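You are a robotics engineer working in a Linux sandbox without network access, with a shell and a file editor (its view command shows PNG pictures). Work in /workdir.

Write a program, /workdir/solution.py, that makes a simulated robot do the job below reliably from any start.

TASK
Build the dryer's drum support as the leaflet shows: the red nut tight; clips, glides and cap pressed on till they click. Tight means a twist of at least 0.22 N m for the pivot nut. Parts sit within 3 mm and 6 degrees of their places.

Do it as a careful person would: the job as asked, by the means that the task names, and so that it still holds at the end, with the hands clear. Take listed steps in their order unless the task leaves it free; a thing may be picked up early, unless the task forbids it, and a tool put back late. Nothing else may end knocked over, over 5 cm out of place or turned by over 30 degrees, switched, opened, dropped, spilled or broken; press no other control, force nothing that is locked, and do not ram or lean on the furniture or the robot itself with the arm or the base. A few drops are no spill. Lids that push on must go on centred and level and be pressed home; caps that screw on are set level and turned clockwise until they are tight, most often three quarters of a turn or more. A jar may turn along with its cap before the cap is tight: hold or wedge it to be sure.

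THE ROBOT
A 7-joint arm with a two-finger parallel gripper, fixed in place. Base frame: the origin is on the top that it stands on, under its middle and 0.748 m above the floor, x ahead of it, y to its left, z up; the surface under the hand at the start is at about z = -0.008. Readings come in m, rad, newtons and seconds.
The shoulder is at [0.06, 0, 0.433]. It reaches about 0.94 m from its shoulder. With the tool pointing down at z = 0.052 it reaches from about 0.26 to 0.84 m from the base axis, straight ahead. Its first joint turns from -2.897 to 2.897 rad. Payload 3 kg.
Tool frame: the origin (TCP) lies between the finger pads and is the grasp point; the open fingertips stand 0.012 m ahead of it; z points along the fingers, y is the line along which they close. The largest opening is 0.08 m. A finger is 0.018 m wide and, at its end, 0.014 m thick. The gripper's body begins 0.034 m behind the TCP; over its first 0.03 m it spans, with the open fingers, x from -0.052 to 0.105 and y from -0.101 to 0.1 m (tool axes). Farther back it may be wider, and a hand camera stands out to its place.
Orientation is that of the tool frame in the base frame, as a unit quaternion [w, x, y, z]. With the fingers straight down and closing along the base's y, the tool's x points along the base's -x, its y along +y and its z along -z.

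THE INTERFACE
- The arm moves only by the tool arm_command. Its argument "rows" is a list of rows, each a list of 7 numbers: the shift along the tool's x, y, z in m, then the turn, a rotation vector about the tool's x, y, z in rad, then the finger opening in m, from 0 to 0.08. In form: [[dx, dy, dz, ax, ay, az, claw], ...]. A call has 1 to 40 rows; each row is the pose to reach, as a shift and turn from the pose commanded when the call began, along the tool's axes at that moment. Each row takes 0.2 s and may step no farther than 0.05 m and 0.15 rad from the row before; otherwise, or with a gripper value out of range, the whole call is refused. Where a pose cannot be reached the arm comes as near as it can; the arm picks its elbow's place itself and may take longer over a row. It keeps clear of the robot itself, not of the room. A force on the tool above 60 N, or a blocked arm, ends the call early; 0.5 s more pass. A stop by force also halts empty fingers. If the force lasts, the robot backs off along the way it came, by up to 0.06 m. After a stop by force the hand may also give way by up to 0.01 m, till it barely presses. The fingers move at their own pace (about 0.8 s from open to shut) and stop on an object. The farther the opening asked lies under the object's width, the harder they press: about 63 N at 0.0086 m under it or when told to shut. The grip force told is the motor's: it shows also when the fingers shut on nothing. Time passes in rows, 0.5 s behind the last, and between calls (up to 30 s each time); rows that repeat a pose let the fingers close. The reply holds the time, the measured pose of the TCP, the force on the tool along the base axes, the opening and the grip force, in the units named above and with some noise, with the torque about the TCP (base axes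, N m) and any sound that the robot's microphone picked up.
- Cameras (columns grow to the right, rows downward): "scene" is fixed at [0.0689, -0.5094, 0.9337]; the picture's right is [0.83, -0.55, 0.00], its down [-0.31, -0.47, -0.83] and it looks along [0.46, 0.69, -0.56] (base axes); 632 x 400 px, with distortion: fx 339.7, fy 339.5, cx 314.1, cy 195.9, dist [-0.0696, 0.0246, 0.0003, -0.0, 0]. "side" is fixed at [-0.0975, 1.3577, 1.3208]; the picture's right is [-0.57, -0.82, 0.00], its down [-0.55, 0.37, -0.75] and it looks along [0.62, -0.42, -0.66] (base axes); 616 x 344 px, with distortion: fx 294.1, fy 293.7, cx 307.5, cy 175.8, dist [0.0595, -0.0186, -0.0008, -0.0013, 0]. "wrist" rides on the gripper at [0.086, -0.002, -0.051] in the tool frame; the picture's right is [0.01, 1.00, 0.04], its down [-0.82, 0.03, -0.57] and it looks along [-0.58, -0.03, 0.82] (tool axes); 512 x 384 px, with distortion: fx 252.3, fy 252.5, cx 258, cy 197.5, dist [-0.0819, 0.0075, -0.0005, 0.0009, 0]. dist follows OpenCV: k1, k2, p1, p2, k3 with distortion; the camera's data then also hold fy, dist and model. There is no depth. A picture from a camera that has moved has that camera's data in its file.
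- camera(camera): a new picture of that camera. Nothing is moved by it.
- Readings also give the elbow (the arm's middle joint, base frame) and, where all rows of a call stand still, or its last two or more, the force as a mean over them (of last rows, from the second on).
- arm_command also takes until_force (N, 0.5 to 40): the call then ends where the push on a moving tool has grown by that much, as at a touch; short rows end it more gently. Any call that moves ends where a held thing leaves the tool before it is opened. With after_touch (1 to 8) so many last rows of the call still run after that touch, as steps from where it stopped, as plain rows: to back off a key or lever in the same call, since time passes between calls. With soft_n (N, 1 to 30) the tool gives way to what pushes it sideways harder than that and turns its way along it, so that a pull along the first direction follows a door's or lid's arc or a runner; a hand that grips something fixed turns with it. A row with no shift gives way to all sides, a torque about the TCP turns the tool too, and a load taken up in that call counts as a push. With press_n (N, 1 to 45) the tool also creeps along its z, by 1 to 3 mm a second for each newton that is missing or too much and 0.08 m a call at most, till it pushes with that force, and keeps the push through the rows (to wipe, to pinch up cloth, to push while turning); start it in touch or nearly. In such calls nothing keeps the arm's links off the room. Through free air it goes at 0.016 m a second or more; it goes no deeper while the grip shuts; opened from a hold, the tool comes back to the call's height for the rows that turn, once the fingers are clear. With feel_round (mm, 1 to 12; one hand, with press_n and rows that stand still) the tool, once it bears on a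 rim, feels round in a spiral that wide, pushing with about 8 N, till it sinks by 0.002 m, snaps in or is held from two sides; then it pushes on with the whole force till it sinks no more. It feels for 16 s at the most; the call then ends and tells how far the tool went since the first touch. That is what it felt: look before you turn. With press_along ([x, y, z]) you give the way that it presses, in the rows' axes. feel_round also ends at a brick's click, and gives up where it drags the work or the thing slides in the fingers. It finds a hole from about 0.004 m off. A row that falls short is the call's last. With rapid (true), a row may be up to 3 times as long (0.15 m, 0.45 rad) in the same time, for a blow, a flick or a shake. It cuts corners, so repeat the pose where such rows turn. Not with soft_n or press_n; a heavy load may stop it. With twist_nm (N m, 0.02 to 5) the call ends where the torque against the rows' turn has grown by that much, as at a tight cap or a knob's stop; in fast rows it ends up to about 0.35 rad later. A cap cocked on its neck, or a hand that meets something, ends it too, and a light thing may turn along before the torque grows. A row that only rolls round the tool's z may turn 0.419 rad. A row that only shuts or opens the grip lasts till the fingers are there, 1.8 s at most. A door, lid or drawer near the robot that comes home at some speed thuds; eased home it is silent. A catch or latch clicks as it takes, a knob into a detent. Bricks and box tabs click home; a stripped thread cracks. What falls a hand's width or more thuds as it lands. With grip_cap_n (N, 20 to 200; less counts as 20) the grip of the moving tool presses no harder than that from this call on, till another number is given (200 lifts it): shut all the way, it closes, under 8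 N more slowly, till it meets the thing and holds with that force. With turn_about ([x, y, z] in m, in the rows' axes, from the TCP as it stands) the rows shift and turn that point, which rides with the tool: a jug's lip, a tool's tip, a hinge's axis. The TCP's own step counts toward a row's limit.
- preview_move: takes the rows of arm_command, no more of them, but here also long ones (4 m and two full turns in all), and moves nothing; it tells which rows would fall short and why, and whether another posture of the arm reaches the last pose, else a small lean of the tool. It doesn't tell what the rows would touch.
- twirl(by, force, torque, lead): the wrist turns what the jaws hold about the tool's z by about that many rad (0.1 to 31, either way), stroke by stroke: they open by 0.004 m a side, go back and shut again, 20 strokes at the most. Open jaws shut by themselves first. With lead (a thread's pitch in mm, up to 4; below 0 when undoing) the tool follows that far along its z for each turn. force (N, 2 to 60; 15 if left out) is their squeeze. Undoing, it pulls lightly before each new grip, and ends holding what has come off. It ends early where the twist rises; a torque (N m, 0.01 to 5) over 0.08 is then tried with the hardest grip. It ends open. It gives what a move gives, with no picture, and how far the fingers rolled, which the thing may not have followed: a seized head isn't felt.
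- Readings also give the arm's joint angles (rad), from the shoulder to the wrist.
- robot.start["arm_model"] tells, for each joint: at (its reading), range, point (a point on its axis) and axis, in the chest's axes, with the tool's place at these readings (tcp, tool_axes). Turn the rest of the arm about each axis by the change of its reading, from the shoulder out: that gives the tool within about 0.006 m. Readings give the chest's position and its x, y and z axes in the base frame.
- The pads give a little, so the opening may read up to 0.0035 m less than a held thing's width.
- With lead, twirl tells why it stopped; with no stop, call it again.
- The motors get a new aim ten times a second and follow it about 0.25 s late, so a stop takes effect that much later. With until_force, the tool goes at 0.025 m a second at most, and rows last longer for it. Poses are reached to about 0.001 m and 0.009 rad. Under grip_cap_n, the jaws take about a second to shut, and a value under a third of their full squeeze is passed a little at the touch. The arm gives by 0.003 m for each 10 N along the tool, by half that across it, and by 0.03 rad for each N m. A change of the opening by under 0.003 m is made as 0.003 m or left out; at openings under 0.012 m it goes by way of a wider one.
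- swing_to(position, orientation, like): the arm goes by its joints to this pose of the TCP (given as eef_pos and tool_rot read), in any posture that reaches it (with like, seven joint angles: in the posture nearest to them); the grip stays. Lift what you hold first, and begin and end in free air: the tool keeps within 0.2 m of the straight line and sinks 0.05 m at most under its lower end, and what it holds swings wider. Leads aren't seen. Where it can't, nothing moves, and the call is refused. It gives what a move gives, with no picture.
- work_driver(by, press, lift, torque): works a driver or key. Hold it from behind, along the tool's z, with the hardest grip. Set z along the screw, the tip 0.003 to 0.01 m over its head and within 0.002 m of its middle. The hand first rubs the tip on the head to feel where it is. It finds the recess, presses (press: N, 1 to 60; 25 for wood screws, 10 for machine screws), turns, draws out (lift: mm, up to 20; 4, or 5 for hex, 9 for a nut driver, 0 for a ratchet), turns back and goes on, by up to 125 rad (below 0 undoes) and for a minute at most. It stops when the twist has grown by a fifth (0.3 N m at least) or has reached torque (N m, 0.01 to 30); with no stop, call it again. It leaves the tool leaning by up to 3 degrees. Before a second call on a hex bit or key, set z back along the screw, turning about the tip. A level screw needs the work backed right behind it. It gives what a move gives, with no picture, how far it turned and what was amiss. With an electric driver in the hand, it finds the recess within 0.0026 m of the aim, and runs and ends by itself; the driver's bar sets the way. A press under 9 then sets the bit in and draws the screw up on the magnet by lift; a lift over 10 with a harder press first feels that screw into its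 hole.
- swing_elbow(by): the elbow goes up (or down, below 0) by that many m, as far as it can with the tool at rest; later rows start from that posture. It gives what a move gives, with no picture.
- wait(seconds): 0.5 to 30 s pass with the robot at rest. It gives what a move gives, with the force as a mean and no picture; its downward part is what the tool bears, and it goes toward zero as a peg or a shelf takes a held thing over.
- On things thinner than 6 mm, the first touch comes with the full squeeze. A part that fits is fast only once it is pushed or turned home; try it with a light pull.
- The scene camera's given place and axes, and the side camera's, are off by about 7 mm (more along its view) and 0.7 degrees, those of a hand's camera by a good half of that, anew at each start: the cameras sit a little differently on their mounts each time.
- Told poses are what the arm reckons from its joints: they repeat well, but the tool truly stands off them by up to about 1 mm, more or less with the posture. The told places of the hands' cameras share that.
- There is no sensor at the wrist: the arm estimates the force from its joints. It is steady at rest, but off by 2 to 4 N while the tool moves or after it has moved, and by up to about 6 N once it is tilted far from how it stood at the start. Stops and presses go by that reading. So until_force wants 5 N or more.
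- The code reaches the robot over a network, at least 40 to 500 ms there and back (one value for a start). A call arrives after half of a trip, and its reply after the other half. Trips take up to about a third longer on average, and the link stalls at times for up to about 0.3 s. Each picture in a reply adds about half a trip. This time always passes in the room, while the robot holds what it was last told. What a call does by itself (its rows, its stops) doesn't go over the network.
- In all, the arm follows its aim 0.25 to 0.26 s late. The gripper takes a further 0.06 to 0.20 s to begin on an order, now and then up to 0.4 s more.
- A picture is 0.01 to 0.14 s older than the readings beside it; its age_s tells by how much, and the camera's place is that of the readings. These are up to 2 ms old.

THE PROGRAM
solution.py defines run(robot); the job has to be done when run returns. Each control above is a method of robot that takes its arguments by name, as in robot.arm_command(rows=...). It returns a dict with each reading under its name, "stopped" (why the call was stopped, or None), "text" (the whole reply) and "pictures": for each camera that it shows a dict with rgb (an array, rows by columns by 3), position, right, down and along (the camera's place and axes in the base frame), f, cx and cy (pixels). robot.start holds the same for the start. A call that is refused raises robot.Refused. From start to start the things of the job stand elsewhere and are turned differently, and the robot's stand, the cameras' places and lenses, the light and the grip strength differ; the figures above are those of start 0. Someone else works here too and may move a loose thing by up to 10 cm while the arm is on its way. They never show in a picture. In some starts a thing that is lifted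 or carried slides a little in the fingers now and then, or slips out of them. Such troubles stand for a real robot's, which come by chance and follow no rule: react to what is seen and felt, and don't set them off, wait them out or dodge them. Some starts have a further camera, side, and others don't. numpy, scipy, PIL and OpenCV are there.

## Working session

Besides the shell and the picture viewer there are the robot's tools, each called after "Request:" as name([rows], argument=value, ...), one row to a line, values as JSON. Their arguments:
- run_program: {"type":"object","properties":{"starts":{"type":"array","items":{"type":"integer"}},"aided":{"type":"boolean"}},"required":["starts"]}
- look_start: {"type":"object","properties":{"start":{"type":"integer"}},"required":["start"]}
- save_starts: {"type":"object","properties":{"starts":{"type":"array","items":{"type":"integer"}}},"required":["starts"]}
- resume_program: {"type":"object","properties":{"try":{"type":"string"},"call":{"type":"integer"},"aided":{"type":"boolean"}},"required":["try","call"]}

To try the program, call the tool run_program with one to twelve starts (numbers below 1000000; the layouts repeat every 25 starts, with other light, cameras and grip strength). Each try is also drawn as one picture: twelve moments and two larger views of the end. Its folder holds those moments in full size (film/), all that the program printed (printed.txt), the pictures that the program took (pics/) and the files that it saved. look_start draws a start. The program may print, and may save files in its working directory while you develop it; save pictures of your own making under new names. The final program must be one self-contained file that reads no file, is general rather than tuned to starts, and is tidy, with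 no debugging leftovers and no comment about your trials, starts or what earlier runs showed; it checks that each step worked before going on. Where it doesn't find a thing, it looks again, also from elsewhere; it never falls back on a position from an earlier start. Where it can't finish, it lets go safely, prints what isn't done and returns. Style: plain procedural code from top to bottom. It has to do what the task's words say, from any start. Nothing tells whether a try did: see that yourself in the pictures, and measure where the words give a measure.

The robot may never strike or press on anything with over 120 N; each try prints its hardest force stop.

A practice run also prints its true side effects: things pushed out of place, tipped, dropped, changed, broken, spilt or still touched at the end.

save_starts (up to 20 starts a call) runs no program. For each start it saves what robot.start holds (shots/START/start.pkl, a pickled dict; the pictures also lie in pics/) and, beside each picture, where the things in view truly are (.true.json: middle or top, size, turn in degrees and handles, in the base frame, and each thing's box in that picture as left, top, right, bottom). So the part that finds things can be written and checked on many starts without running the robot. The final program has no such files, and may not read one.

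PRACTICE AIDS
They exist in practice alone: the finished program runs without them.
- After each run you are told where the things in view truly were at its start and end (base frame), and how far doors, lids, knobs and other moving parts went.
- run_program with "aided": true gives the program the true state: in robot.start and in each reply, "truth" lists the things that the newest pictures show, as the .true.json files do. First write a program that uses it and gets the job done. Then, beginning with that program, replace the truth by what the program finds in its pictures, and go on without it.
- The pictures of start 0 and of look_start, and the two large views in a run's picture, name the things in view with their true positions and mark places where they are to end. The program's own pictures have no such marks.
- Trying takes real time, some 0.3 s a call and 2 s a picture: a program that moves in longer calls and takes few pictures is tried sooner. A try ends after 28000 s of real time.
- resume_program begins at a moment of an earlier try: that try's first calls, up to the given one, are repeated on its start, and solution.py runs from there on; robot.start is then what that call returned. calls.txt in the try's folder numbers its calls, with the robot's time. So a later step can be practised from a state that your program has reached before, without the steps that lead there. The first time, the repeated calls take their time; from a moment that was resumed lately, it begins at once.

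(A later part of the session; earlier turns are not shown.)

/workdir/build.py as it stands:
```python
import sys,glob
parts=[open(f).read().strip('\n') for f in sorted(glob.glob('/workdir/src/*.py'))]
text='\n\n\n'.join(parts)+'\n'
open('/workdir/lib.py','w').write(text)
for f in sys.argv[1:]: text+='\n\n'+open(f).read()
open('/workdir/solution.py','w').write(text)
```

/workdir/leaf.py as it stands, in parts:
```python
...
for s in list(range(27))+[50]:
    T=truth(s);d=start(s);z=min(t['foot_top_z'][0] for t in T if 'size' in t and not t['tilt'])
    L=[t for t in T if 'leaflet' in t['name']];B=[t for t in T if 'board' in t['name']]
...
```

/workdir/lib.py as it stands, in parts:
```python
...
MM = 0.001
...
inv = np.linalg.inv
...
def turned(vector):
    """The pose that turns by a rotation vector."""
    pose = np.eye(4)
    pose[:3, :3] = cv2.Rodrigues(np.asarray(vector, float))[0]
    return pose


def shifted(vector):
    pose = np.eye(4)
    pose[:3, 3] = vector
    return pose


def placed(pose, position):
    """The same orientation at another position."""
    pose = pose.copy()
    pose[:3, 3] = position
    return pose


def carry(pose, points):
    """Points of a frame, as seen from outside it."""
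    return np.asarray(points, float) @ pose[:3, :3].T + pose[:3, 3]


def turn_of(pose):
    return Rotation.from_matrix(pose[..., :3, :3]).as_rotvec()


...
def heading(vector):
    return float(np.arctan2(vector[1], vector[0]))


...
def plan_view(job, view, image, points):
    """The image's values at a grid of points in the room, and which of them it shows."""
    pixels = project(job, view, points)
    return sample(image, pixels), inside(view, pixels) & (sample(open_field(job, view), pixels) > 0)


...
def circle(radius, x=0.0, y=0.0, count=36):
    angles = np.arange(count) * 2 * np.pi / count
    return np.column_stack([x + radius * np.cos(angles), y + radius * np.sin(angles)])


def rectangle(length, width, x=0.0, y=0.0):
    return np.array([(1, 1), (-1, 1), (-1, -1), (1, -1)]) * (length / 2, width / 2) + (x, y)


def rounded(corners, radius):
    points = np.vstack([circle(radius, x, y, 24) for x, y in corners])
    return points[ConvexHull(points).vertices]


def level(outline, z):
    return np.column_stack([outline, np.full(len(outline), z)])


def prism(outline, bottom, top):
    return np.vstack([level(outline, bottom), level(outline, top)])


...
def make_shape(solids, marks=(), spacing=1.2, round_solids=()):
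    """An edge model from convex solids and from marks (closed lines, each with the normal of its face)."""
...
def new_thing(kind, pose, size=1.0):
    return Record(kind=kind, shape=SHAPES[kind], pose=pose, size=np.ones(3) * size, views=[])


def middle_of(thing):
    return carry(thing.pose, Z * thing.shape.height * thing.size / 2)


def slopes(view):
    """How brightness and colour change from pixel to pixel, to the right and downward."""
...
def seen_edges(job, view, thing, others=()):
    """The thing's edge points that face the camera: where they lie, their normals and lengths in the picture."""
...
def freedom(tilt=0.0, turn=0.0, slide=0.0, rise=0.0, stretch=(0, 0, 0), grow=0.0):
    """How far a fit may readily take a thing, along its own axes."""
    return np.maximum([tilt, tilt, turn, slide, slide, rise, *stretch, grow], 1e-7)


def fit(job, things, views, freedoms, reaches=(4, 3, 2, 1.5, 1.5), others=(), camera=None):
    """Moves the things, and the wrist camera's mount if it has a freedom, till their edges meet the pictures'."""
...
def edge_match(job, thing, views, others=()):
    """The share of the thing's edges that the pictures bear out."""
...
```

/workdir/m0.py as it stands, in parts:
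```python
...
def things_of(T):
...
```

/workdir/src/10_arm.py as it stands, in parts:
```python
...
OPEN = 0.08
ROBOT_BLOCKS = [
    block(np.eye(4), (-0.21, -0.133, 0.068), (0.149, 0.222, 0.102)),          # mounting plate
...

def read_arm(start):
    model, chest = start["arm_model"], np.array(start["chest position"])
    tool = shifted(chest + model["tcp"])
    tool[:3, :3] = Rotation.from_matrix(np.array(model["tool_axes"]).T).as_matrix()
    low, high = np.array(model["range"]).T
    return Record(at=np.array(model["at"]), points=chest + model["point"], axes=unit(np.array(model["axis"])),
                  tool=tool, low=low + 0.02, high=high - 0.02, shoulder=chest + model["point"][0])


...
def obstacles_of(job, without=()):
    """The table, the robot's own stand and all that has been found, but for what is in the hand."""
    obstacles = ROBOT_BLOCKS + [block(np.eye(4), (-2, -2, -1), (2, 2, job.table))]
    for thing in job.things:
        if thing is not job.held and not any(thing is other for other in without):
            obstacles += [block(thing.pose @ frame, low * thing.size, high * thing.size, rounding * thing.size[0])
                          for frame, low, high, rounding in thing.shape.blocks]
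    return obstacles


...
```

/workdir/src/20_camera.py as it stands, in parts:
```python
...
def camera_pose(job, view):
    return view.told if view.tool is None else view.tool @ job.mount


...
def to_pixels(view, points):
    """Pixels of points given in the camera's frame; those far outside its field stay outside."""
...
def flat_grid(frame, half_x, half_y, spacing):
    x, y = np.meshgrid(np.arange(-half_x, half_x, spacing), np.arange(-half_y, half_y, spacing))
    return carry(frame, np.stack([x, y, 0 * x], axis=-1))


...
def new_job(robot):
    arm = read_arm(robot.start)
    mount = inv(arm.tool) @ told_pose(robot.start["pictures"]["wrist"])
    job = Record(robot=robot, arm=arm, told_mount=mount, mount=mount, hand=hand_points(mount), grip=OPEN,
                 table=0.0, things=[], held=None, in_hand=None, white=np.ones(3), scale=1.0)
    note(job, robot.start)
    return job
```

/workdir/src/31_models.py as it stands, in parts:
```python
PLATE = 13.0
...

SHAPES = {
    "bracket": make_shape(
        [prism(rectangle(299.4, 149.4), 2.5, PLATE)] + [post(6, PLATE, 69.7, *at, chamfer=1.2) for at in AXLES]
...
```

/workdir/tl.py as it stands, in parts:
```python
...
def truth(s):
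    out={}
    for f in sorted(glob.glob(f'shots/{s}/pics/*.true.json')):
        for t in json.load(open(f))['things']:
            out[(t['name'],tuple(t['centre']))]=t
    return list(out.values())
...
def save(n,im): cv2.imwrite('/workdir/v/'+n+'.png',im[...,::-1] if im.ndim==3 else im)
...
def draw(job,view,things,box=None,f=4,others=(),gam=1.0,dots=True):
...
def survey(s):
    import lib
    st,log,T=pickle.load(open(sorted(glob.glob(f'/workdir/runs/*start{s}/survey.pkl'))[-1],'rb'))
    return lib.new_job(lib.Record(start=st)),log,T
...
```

```bash
cd /workdir
echo "SV=[100,101,102,103,104,105,106,107,109,110,112,113,114,119,120,121]" >> tl.py
python3 build.py; cat > c0.py <<'E'
from m0 import *
im=np.zeros((800,1500,3),np.uint8)+30
col={'bracket':(150,150,150),'idler arm':(255,140,0),'pulley':(255,255,255),'roller':(120,90,160),'washer':(160,80,60),'spacer':(255,255,0),'nut':(255,0,0),'cap':(255,0,255),'clip':(60,100,255),'glide':(0,255,255),'board':(0,200,0),'table':(200,200,120)}
off={'bracket':(60,0,13),'idler arm':(20,0,8),'pulley':(15,0,22),'roller':(32,0,18),'washer':(10,0,3),'spacer':(8.7,0,12),'nut':(10,0,17),'cap':(6,0,14),'clip':(8,0,9),'glide':(3,0,18)}
for s in SV:
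    job,V,T=survey(s);th=things_of(T)
    use=[t for t in th if t.kind in('roller','pulley','nut','idler arm')]
    fit(job,use,V,[freedom(.03,.01,.0003,.0003)]*len(use),(8,6,4,2),(),freedom(.01,.01,.005,.005))
    D=inv(job.told_mount)@job.mount
    W=[]
    for v in V:
        if v.tag!='mid':continue
        px=v.rgb[:280].reshape(-1,3).astype(float);l=px.sum(1);W.append(np.median(px[l>np.percentile(l,70)],axis=0))
    print(s,np.degrees(turn_of(D)).round(2),(D[:3,3]*1e3).round(1),np.array(W).astype(int).tolist())
    w=np.median(W,axis=0)
    for v in V[3:]:
        for t in th:
            o=off[t.kind];P=carry(t.pose,level(circle(o[0],count=8) if t.kind not in('idler arm','bracket') else circle(3,o[0],count=8),o[2])*MM*t.size)
            c,ok=plan_view(job,v,v.rgb,P[None])
            if not ok.all():continue
            c=np.median(c[0],axis=0)/w;k=.04
            r,b=np.log((c[[0,2]]+k)/(c[1]+k))
            cv2.circle(im,(int(300+r*250),int(280-b*250)),2,col[t.kind],-1)
            cv2.circle(im,(int(1100+r*250),int(780-c.mean()*600)),2,col[t.kind],-1)
        for c in v.rgb[20:280:40,20::40].reshape(-1,3)/w:
            r,b=np.log((c[[0,2]]+k)/(c[1]+k))
            im[int(280-b*250)%800,int(300+r*250)]=im[int(780-c.mean()*600)%800,int(1100+r*250)%1500]=(0,200,0)
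for a in np.arange(-1,2,.5): cv2.line(im,(int(300+a*250),0),(int(300+a*250),800),(70,70,70));cv2.line(im,(0,int(280+a*250)),(800,int(280+a*250)),(70,70,70))
save('a',im)
E
python3 c0.py
```

```text
100 [ 0.02  0.21 -0.48] [-2.8 -2.8 -1.1] [[252, 255, 254], [236, 245, 244], [216, 224, 223], [202, 210, 212]]
101 [-0.19  0.04 -0.4 ] [-4.5 -2.8  5.6] [[242, 242, 238], [225, 223, 211], [245, 242, 223], [254, 253, 236]]
102 [0.13 0.12 0.25] [-1.6 -1.7  5.1] [[192, 198, 188], [197, 203, 194], [178, 184, 177], [171, 176, 165]]
103 [ 0.14 -0.21 -0.09] [-0.5  2.1 -7.9] [[200, 206, 191], [184, 191, 182], [210, 218, 200], [179, 185, 169]]
104 [-0.44  0.09  0.36] [-2.8 -0.5  4.9] [[193, 174, 169], [194, 177, 179], [197, 178, 176], [168, 150, 148]]
105 [ 0.21  0.48 -0.1 ] [-3.3  2.4  4. ] [[160, 158, 160], [159, 157, 160], [179, 175, 174], [170, 166, 167]]
106 [-0.42  0.02  0.18] [ 4.3 -2.6  2.5] [[217, 226, 214], [213, 220, 208], [209, 215, 201], [217, 223, 209]]
107 [-0.03 -0.07 -0.16] [-4.7 -0.2  1.5] [[196, 188, 195], [187, 180, 187], [171, 163, 168], [178, 170, 175]]
109 [ 0.06 -0.25  0.18] [0.2 1.2 3. ] [[203, 195, 176], [211, 204, 186], [195, 189, 171], [183, 178, 165]]
110 [-0.    0.04  0.39] [-4.2 -0.4  5.1] [[211, 191, 180], [210, 191, 184], [200, 181, 175], [195, 178, 174]]
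112 [-0.01  0.01  0.09] [ 0.7  1.2 -3.7] [[247, 245, 238], [239, 233, 225], [235, 229, 221], [254, 249, 240]]
113 [-0.51  0.1  -0.05] [-1.4 -0.2 -4.6] [[223, 216, 231], [230, 222, 235], [220, 211, 221], [215, 207, 216]]
114 [ 0.21  0.1  -0.26] [ 0.1  7.6 -3.9] [[236, 233, 242], [210, 209, 218], [214, 213, 223], [185, 187, 202]]
119 [0.27 0.19 0.46] [-2.3 -1.1  3.1] [[197, 187, 170], [207, 197, 179], [223, 211, 190], [223, 211, 189]]
120 [-0.04  0.23  0.36] [-1.5 -1.6 -2.2] [[225, 225, 206], [228, 228, 210], [196, 197, 181], [180, 181, 171]]
121 [-0.06  0.14  0.04] [-1.6  3.2 -4. ] [[183, 187, 174], [178, 182, 176], [185, 189, 179], [175, 179, 173]]
```

View /workdir/v/a.png

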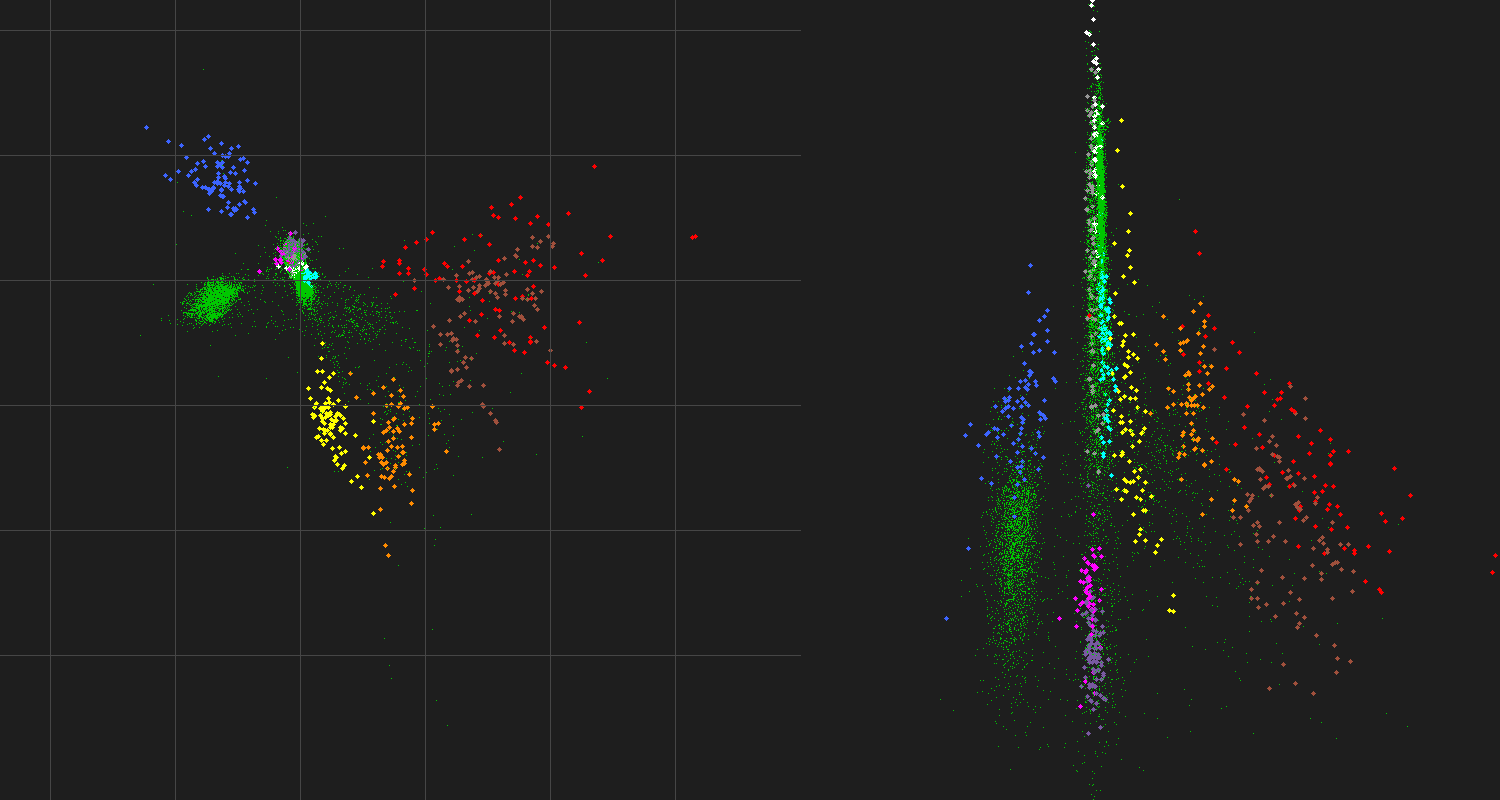

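```bash
cd /workdir && python3 - <<'E'
s=open('src/31_models.py').read()
s=s.replace('''SHAPES = {
''','''SHEET = placed(turned(X * 1.085), (0, -96, 2))
SHEET_FRAMES = [rectangle(400, 252, 0, 134), rectangle(400, 84, 0, 134), rectangle(100, 252, -50, 134),
                rectangle(100, 252, 150, 134)]

SHAPES = {
    "stand": make_shape([prism(rectangle(358, 354, -31, 44), 68, 102), prism(circle(125), -30, 68),
                         prism(rounded(rectangle(95, 20, 17), 70), 102, 500), prism(circle(50, -150, 170), 102, 1500)],
                        spacing=500, round_solids=[1, 2, 3]),
    "board": make_shape([prism(rectangle(690, 270), 0, 9.5)], spacing=10),
    "leaflet": make_shape([np.vstack([carry(SHEET, prism(rectangle(420, 297, 0, 148.5), -2, 0)),
                                      level(rectangle(420, 1, 0, 96), 0)])],
                          [(carry(SHEET, level(frame, 0)), SHEET[:3, 2]) for frame in SHEET_FRAMES], spacing=12),
    "basket": make_shape([prism(rounded(rectangle(180, 210), 30), 0, 60)], spacing=10),
    "plate": make_shape([prism(rectangle(300, 150), PLATE - 1, PLATE)], spacing=15),
''')
open('src/31_models.py','w').write(s)
s=open('src/10_arm.py').read()
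a=s.index('ROBOT_BLOCKS = [');b=s.index('\n\n\ndef read_arm')
s=s[:a].rstrip('\n')+s[b:]
s=s.replace('ROBOT_BLOCKS + [block','[block').replace("The table, the robot's own stand and all that has been found, but for what is in the hand.","The table and all that is known to stand on it, but for what is in the hand.")
open('src/10_arm.py','w').write(s)
s=open('src/20_camera.py').read()
s=s.replace('things=[], held','things=[new_thing("stand", np.eye(4))], held')
open('src/20_camera.py','w').write(s)
E
cat > src/50_find.py <<'E'
# ---------------------------------------------------------------- finding things

HUES = {"red": (-0.1, 0.7), "orange": (-1.03, 0.3), "yellow": (-1.38, 0.22), "green": (-2.92, 0.55), "blue": (2.27, 0.5)}


def ramp(value, zero, one):
    return np.clip((value - zero) / (one - zero), 0, 1)


def brightest(view):
    """The colour of the light and plain parts of a picture."""
    pixels = view.rgb[::4, ::4].reshape(-1, 3).astype(float) + 1
    plain = pixels[(pixels.min(axis=1) > 0.75 * pixels.max(axis=1)) & (pixels.max(axis=1) < 250)]
    plain = plain if len(plain) > 100 else pixels
    return np.median(plain[plain.sum(axis=1) >= np.percentile(plain.sum(axis=1), 60)], axis=0)


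def tint(job, view, name):
    """From 0 to 1, how much each pixel has the named colour."""
    if name not in view.maps:
        white = brightest(view) if job.white is None or view.tool is None else job.white
        rgb = cv2.GaussianBlur(view.rgb.astype(np.float32), (0, 0), 0.7) / white.astype(np.float32) + 0.04
        warm, cool, light = np.log(rgb[..., 0] / rgb[..., 1]), np.log(rgb[..., 2] / rgb[..., 1]), rgb.mean(axis=2)
        if name in HUES:
            hue, width = HUES[name]
            off = np.abs((np.arctan2(cool, warm) - hue + np.pi) % (2 * np.pi) - np.pi)
            least = 0.14 if name == "green" else 0.2
            view.maps[name] = ramp(off, 1.3 * width, 0.7 * width) * ramp(np.hypot(warm, cool), least, 1.6 * least)
        elif name == "black":
            view.maps[name] = ramp(light, 0.55, 0.42) * ramp(np.hypot(warm + 0.02, cool - 0.08), 0.26, 0.16)
        else:
            view.maps[name] = ramp(light, 0.25, 0.4) * ramp(np.hypot(warm, cool - 0.03), 0.24, 0.14)
    return view.maps[name]


def edge_maps(view, slack):
    """For eight directions, from 0 to 1, whether an edge lies within about `slack` pixels."""
    if ("edges", slack) not in view.maps:
        right, down = slopes(view)
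        straight, crossed = (right ** 2 - down ** 2).sum(axis=2), 2 * (right * down).sum(axis=2)
        power, direction = np.hypot(straight, crossed), np.arctan2(crossed, straight)
        maps = []
        for angle in np.arange(8) * np.pi / 4:
            found = (power / (power + 12) * ramp(np.cos(direction - angle), 0.5, 0.9)).astype(np.float32)
            found = cv2.GaussianBlur(cv2.dilate(found, np.ones((2 * slack - 1, 2 * slack - 1))), (0, 0), 0.6 * slack)
            found[[0, -1]] = found[:, [0, -1]] = 0.3
            maps.append(found)
        view.maps["edges", slack] = np.array(maps, np.float16)
    return view.maps["edges", slack]


def search(job, guesses, views, shifts, slack):
    """Shifts each guess to where most of its edges meet edges of the pictures; gives the guesses' scores."""
    scores = []
    for guess in guesses:
        score = np.zeros(len(shifts))
        for view in views:
            edges = seen_edges(job, view, guess)
            if len(edges.pixels) > 5:
                along = np.cumsum(edges.lengths)
                some = np.searchsorted(along, (np.arange(56) + 0.5) / 56 * along[-1])
                points = carry(edges.into, edges.local[some]) + (shifts @ camera_pose(job, view)[:3, :3])[:, None]
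                pixels = np.clip(np.rint(to_pixels(view, points)), 0, np.array(view.rgb.shape[1::-1]) - 1).astype(int)
                direction = np.rint(np.arctan2(*edges.normals[some].T[::-1]) * 8 / np.pi).astype(int) % 8
                met = edge_maps(view, slack)[direction, pixels[..., 1], pixels[..., 0]].mean(axis=1, dtype=float)
                score += edges.share * (met - 0.3)
        guess.pose = shifted(shifts[np.argmax(score)]) @ guess.pose
        scores.append(score.max() / len(views))
    return np.array(scores)


def flat_shifts(reach, spacing):
    steps = np.arange(-round(reach / spacing), round(reach / spacing) + 1) * spacing
    return np.array([(x, y, 0) for x, y in product(steps, steps)])


def best_of(guesses, scores, count):
    return [guesses[k] for k in np.argsort(-np.array(scores))[:count]]


def rough_board(job, views):
    """The board as the rectangle round the green that the pictures show on the table, or None."""
    grid = flat_grid(shifted((0.35, 0, job.table + 0.01)), 0.7, 1.0, 0.004)
    green = np.zeros(grid.shape[:2], np.uint8)
    for view in views:
        values, shown = plan_view(job, view, tint(job, view, "green"), grid)
        green |= shown & (values > 0.5)
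    green = cv2.morphologyEx(green, cv2.MORPH_OPEN, np.ones((4, 4)))
    count, labels, stats, _ = cv2.connectedComponentsWithStats(green)
    areas = stats[1:, cv2.CC_STAT_AREA]
    if count < 2 or areas.max() < 400:
        return None
    points = grid[np.isin(labels, 1 + np.flatnonzero(areas > 0.15 * areas.max()))]
    (x, y), sides, degrees = cv2.minAreaRect(points[:, :2].astype(np.float32))
    yaw = np.radians(degrees) + (np.pi / 2 if sides[0] < sides[1] else 0)
    return new_thing("board", placed(turned(Z * yaw), (x, y, job.table)),
                     np.array([(max(sides) + 0.008) / 0.69, (min(sides) + 0.006) / 0.27, 1]))


def board_half(job):
    return job.board.shape.corners.max(axis=0) * job.board.size


def find_bracket(job, views):
    """The bracket: first the rectangle of its plate, then which way round its posts stand."""
    guesses = [new_thing("plate", job.board.pose @ placed(turned(Z * yaw), Z * 0.008), size)
               for yaw, size in product(np.arange(40) * np.pi / 40, (0.94, 1.0, 1.06))]
    guesses = best_of(guesses, search(job, guesses, views[:1], flat_shifts(0.24, 0.01), 3), 10)
    search(job, guesses, views, flat_shifts(0.015, 0.003), 2)
    for guess in guesses:
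        fit(job, [guess], views, [freedom(0.03, 0.1, 0.01, 0.01, grow=0.03)], (7, 5, 4, 3))
    plate = max(guesses, key=lambda guess: search(job, [guess], views, np.zeros((1, 3)), 2)[0])
    guesses = [new_thing("bracket", plate.pose @ turned(Z * yaw), plate.size) for yaw in (0, np.pi)]
    return max(guesses, key=lambda guess: search(job, [guess], views, np.zeros((1, 3)), 2)[0])


def find_leaflet(job, views):
    """The leaflet stands beside one of the board's long sides and faces it."""
    guesses = [new_thing("leaflet", job.board.pose @ turned(Z * side) @ placed(turned(Z * yaw), (x, 0.33, 0)))
               for side, x, yaw in product((0, np.pi), (-0.12, 0, 0.12), np.arange(-7, 8) * 0.05)]
    guesses = best_of(guesses, search(job, guesses, views, flat_shifts(0.09, 0.007), 2), 6)
    for guess in guesses:
        fit(job, [guess], views, [freedom(0, 0.05, 0.01)], (6, 4, 3, 2))
    return max(guesses, key=lambda guess: edge_match(job, guess, views, job.things))


def find_basket(job, views):
    """The basket stands round the largest patch of orange, the shirt; None if there is no such patch."""
    grid = flat_grid(job.board.pose @ shifted(Z * 0.06), 0.75, 0.5, 0.005)
    orange = np.zeros(grid.shape[:2], np.float32)
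    for view in views:
        values, shown = plan_view(job, view, tint(job, view, "orange"), grid)
        orange += shown * (values - 0.3)
    return orange, grid
E
python3 build.py; cat > s0.py <<'E'
from m0 import *
import time,sys
ims=[];out={}
for s in SV:
    job,V,T=survey(s);job.white=None;t0=time.time()
    job.white=np.median([brightest(v) for v in V[3:7]],axis=0)
    job.board=b=rough_board(job,V[:1]);job.things.append(b)
    FB=freedom(0,.03,.01,.01,(.03,.03,0))
    fit(job,[b],V[:7],[FB],(10,8,6,4),job.things,freedom(.007,.007,.004,.004));job.table=b.pose[2,3]
    br=find_bracket(job,[V[0]]+V[3:7]);job.things.append(br);t1=time.time()
    fit(job,[b,br],V,[FB,freedom(.03,.03,.005,.005,grow=.02)],(6,4,3,2,2,1.5),job.things,freedom(.007,.007,.004,.004));job.table=b.pose[2,3]
    t2=time.time()
    lf=find_leaflet(job,V[:3]);job.things.append(lf)
    tb=[t for t in T if 'bracket' in t['name']][0];D=inv(job.told_mount)@job.mount
    tl_=[t for t in T+truth(s-100) if 'leaflet' in t['name']]
    print(s,'br',((middle_of(br)-tb['centre'])*1e3).round(1),round((np.degrees(heading(br.pose[:,0]))-tb['yaw']+180)%360-180,1),round(br.size[0]*300-tb['size'][0]*1e3,1),round(edge_match(job,br,V,job.things),2),'cam',np.degrees(turn_of(D)).round(2),(D[:3,3]*1e3).round(1),'tab',round(job.table*1e3-min(t['foot_top_z'][0] for t in T if 'size' in t and not t['tilt'])*1e3,1),'lf',carry(inv(b.pose),lf.pose[:3,3])[:2].round(2),((lf.pose[:2,3]-tl_[0]['centre'][:2])*1e3).round() if tl_ else '',round(edge_match(job,lf,V[:3]),2),'t',round(t1-t0),round(t2-t1),round(time.time()-t2))
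    if carry(inv(b.pose),lf.pose[:3,3])[1]<0: b.pose=b.pose@turned(Z*np.pi)
    for v in V: v.maps={}
    out[s]=(job.mount,job.table,job.white,[(t.kind,t.pose,t.size) for t in job.things])
    G=flat_grid(b.pose@shifted((-.43,0,.06)),.27,.27,.0012)
    v=max(V[:7],key=lambda v:plan_view(job,v,v.rgb,G[::8,:300:8])[1].mean())
    ims.append(plan_view(job,v,v.rgb,G)[0])
pickle.dump(out,open('cal.pkl','wb'))
save('a',cv2.resize(grid(ims,6),None,fx=.7,fy=.7,interpolation=cv2.INTER_AREA))
save('b',grid([draw(job,V[k],job.things[1:],(0,0,512,384),1.8) for k in (1,6)],2))
E
python3 s0.py
```

```text
100 br [ 0.7 -0.6  0.4] 0.1 -0.1 0.76 cam [-0.05  0.28 -0.51] [-3.2 -3.2 -1.5] tab 0.2 lf [-0.07 -0.34]  0.54 t 2 0 1
101 br [0.2 0.1 0.5] -0.2 -0.4 0.68 cam [-0.13  0.02 -0.38] [-4.3 -2.3  5.5] tab -0.3 lf [-0.05  0.33]  0.41 t 1 0 1
102 br [ 0.3  0.5 -1.6] -0.3 0.1 0.79 cam [0.12 0.17 0.25] [-1.8 -2.1  5.3] tab -0.4 lf [-0.09 -0.35] [  8. -12.] 0.57 t 2 0 1
103 br [ 0.1 -0.3 -0.4] 0.3 0.1 0.73 cam [ 0.2  -0.13 -0.11] [-1.1  2.3 -7.9] tab -0.4 lf [0.13 0.31] [-0.  4.] 0.48 t 2 0 1
104 br [ 0.5  0.6 -0.8] -0.1 0.2 0.73 cam [-0.48  0.1   0.35] [-2.7 -0.8  4.5] tab -0.7 lf [-0.08 -0.31]  0.46 t 1 0 1
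105 br [-0.1  0.3 -0.6] -0.3 -0.5 0.78 cam [ 0.17  0.46 -0.14] [-3.1  2.1  3.9] tab -0.8 lf [ 0.05 -0.34] [ 2. -2.] 0.56 t 1 0 1
106 br [-0.6 -0.3  0.2] 0.5 -1.1 0.74 cam [-0.36  0.02  0.15] [ 4.3 -2.4  2.7] tab -0.7 lf [-0.06  0.32]  0.56 t 1 0 1
107 br [0.3 0.2 1.8] 0.6 -0.9 0.7 cam [-0.05 -0.06 -0.16] [-4.8 -0.   0.8] tab 1.8 lf [-0.1   0.32] [  0. -12.] 0.45 t 1 0 1
109 br [-0.6  0.5  0.6] 0.2 -0.7 0.78 cam [ 0.11 -0.23  0.21] [0.2 1.7 2.6] tab 0.1 lf [0.04 0.3 ] [-2. 14.] 0.49 t 2 0 1
110 br [0.1 0.  0.2] -0.3 -0.3 0.78 cam [-0.03  0.03  0.4 ] [-4.1 -0.3  4.4] tab 0.5 lf [-0.04 -0.33] [ 2. 12.] 0.5 t 2 0 1
112 br [-0.3  0.6 -0.5] 0.2 0.5 0.75 cam [ 0.03 -0.01  0.1 ] [ 0.9  1.5 -3.8] tab -0.4 lf [ 0.04 -0.33] [  2. -13.] 0.49 t 1 0 1
113 br [ 0.3  0.8 -0.2] -0.4 0.0 0.76 cam [-0.49  0.06 -0.04] [-1.1 -0.1 -4.5] tab -1.0 lf [0.03 0.34] [ -3. -14.] 0.49 t 1 0 1
114 br [ 0.3 -0.   0. ] -0.1 -0.7 0.75 cam [ 0.21  0.08 -0.27] [ 0.3  7.6 -3.8] tab 0.3 lf [ 0.14 -0.31] [ 6. 11.] 0.51 t 1 0 1
119 br [-0.1  0.2 -0.5] -0.2 0.7 0.8 cam [0.23 0.14 0.53] [-2.2 -1.8  3.3] tab -0.9 lf [-0.05 -0.34] [  4. -14.] 0.49 t 1 0 1
120 br [1.1 0.  0.2] -0.5 0.4 0.69 cam [-0.06  0.2   0.43] [-1.2 -1.3 -3.1] tab 0.3 lf [ 0.13 -0.33] [ 6. 13.] 0.43 t 1 0 1
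121 br [ 0.1  0.2 -0.6] 0.3 -0.3 0.78 cam [-0.08  0.15  0.05] [-1.6  3.  -4.2] tab -0.2 lf [-0.03 -0.32]  0.53 t 1 0 1
```

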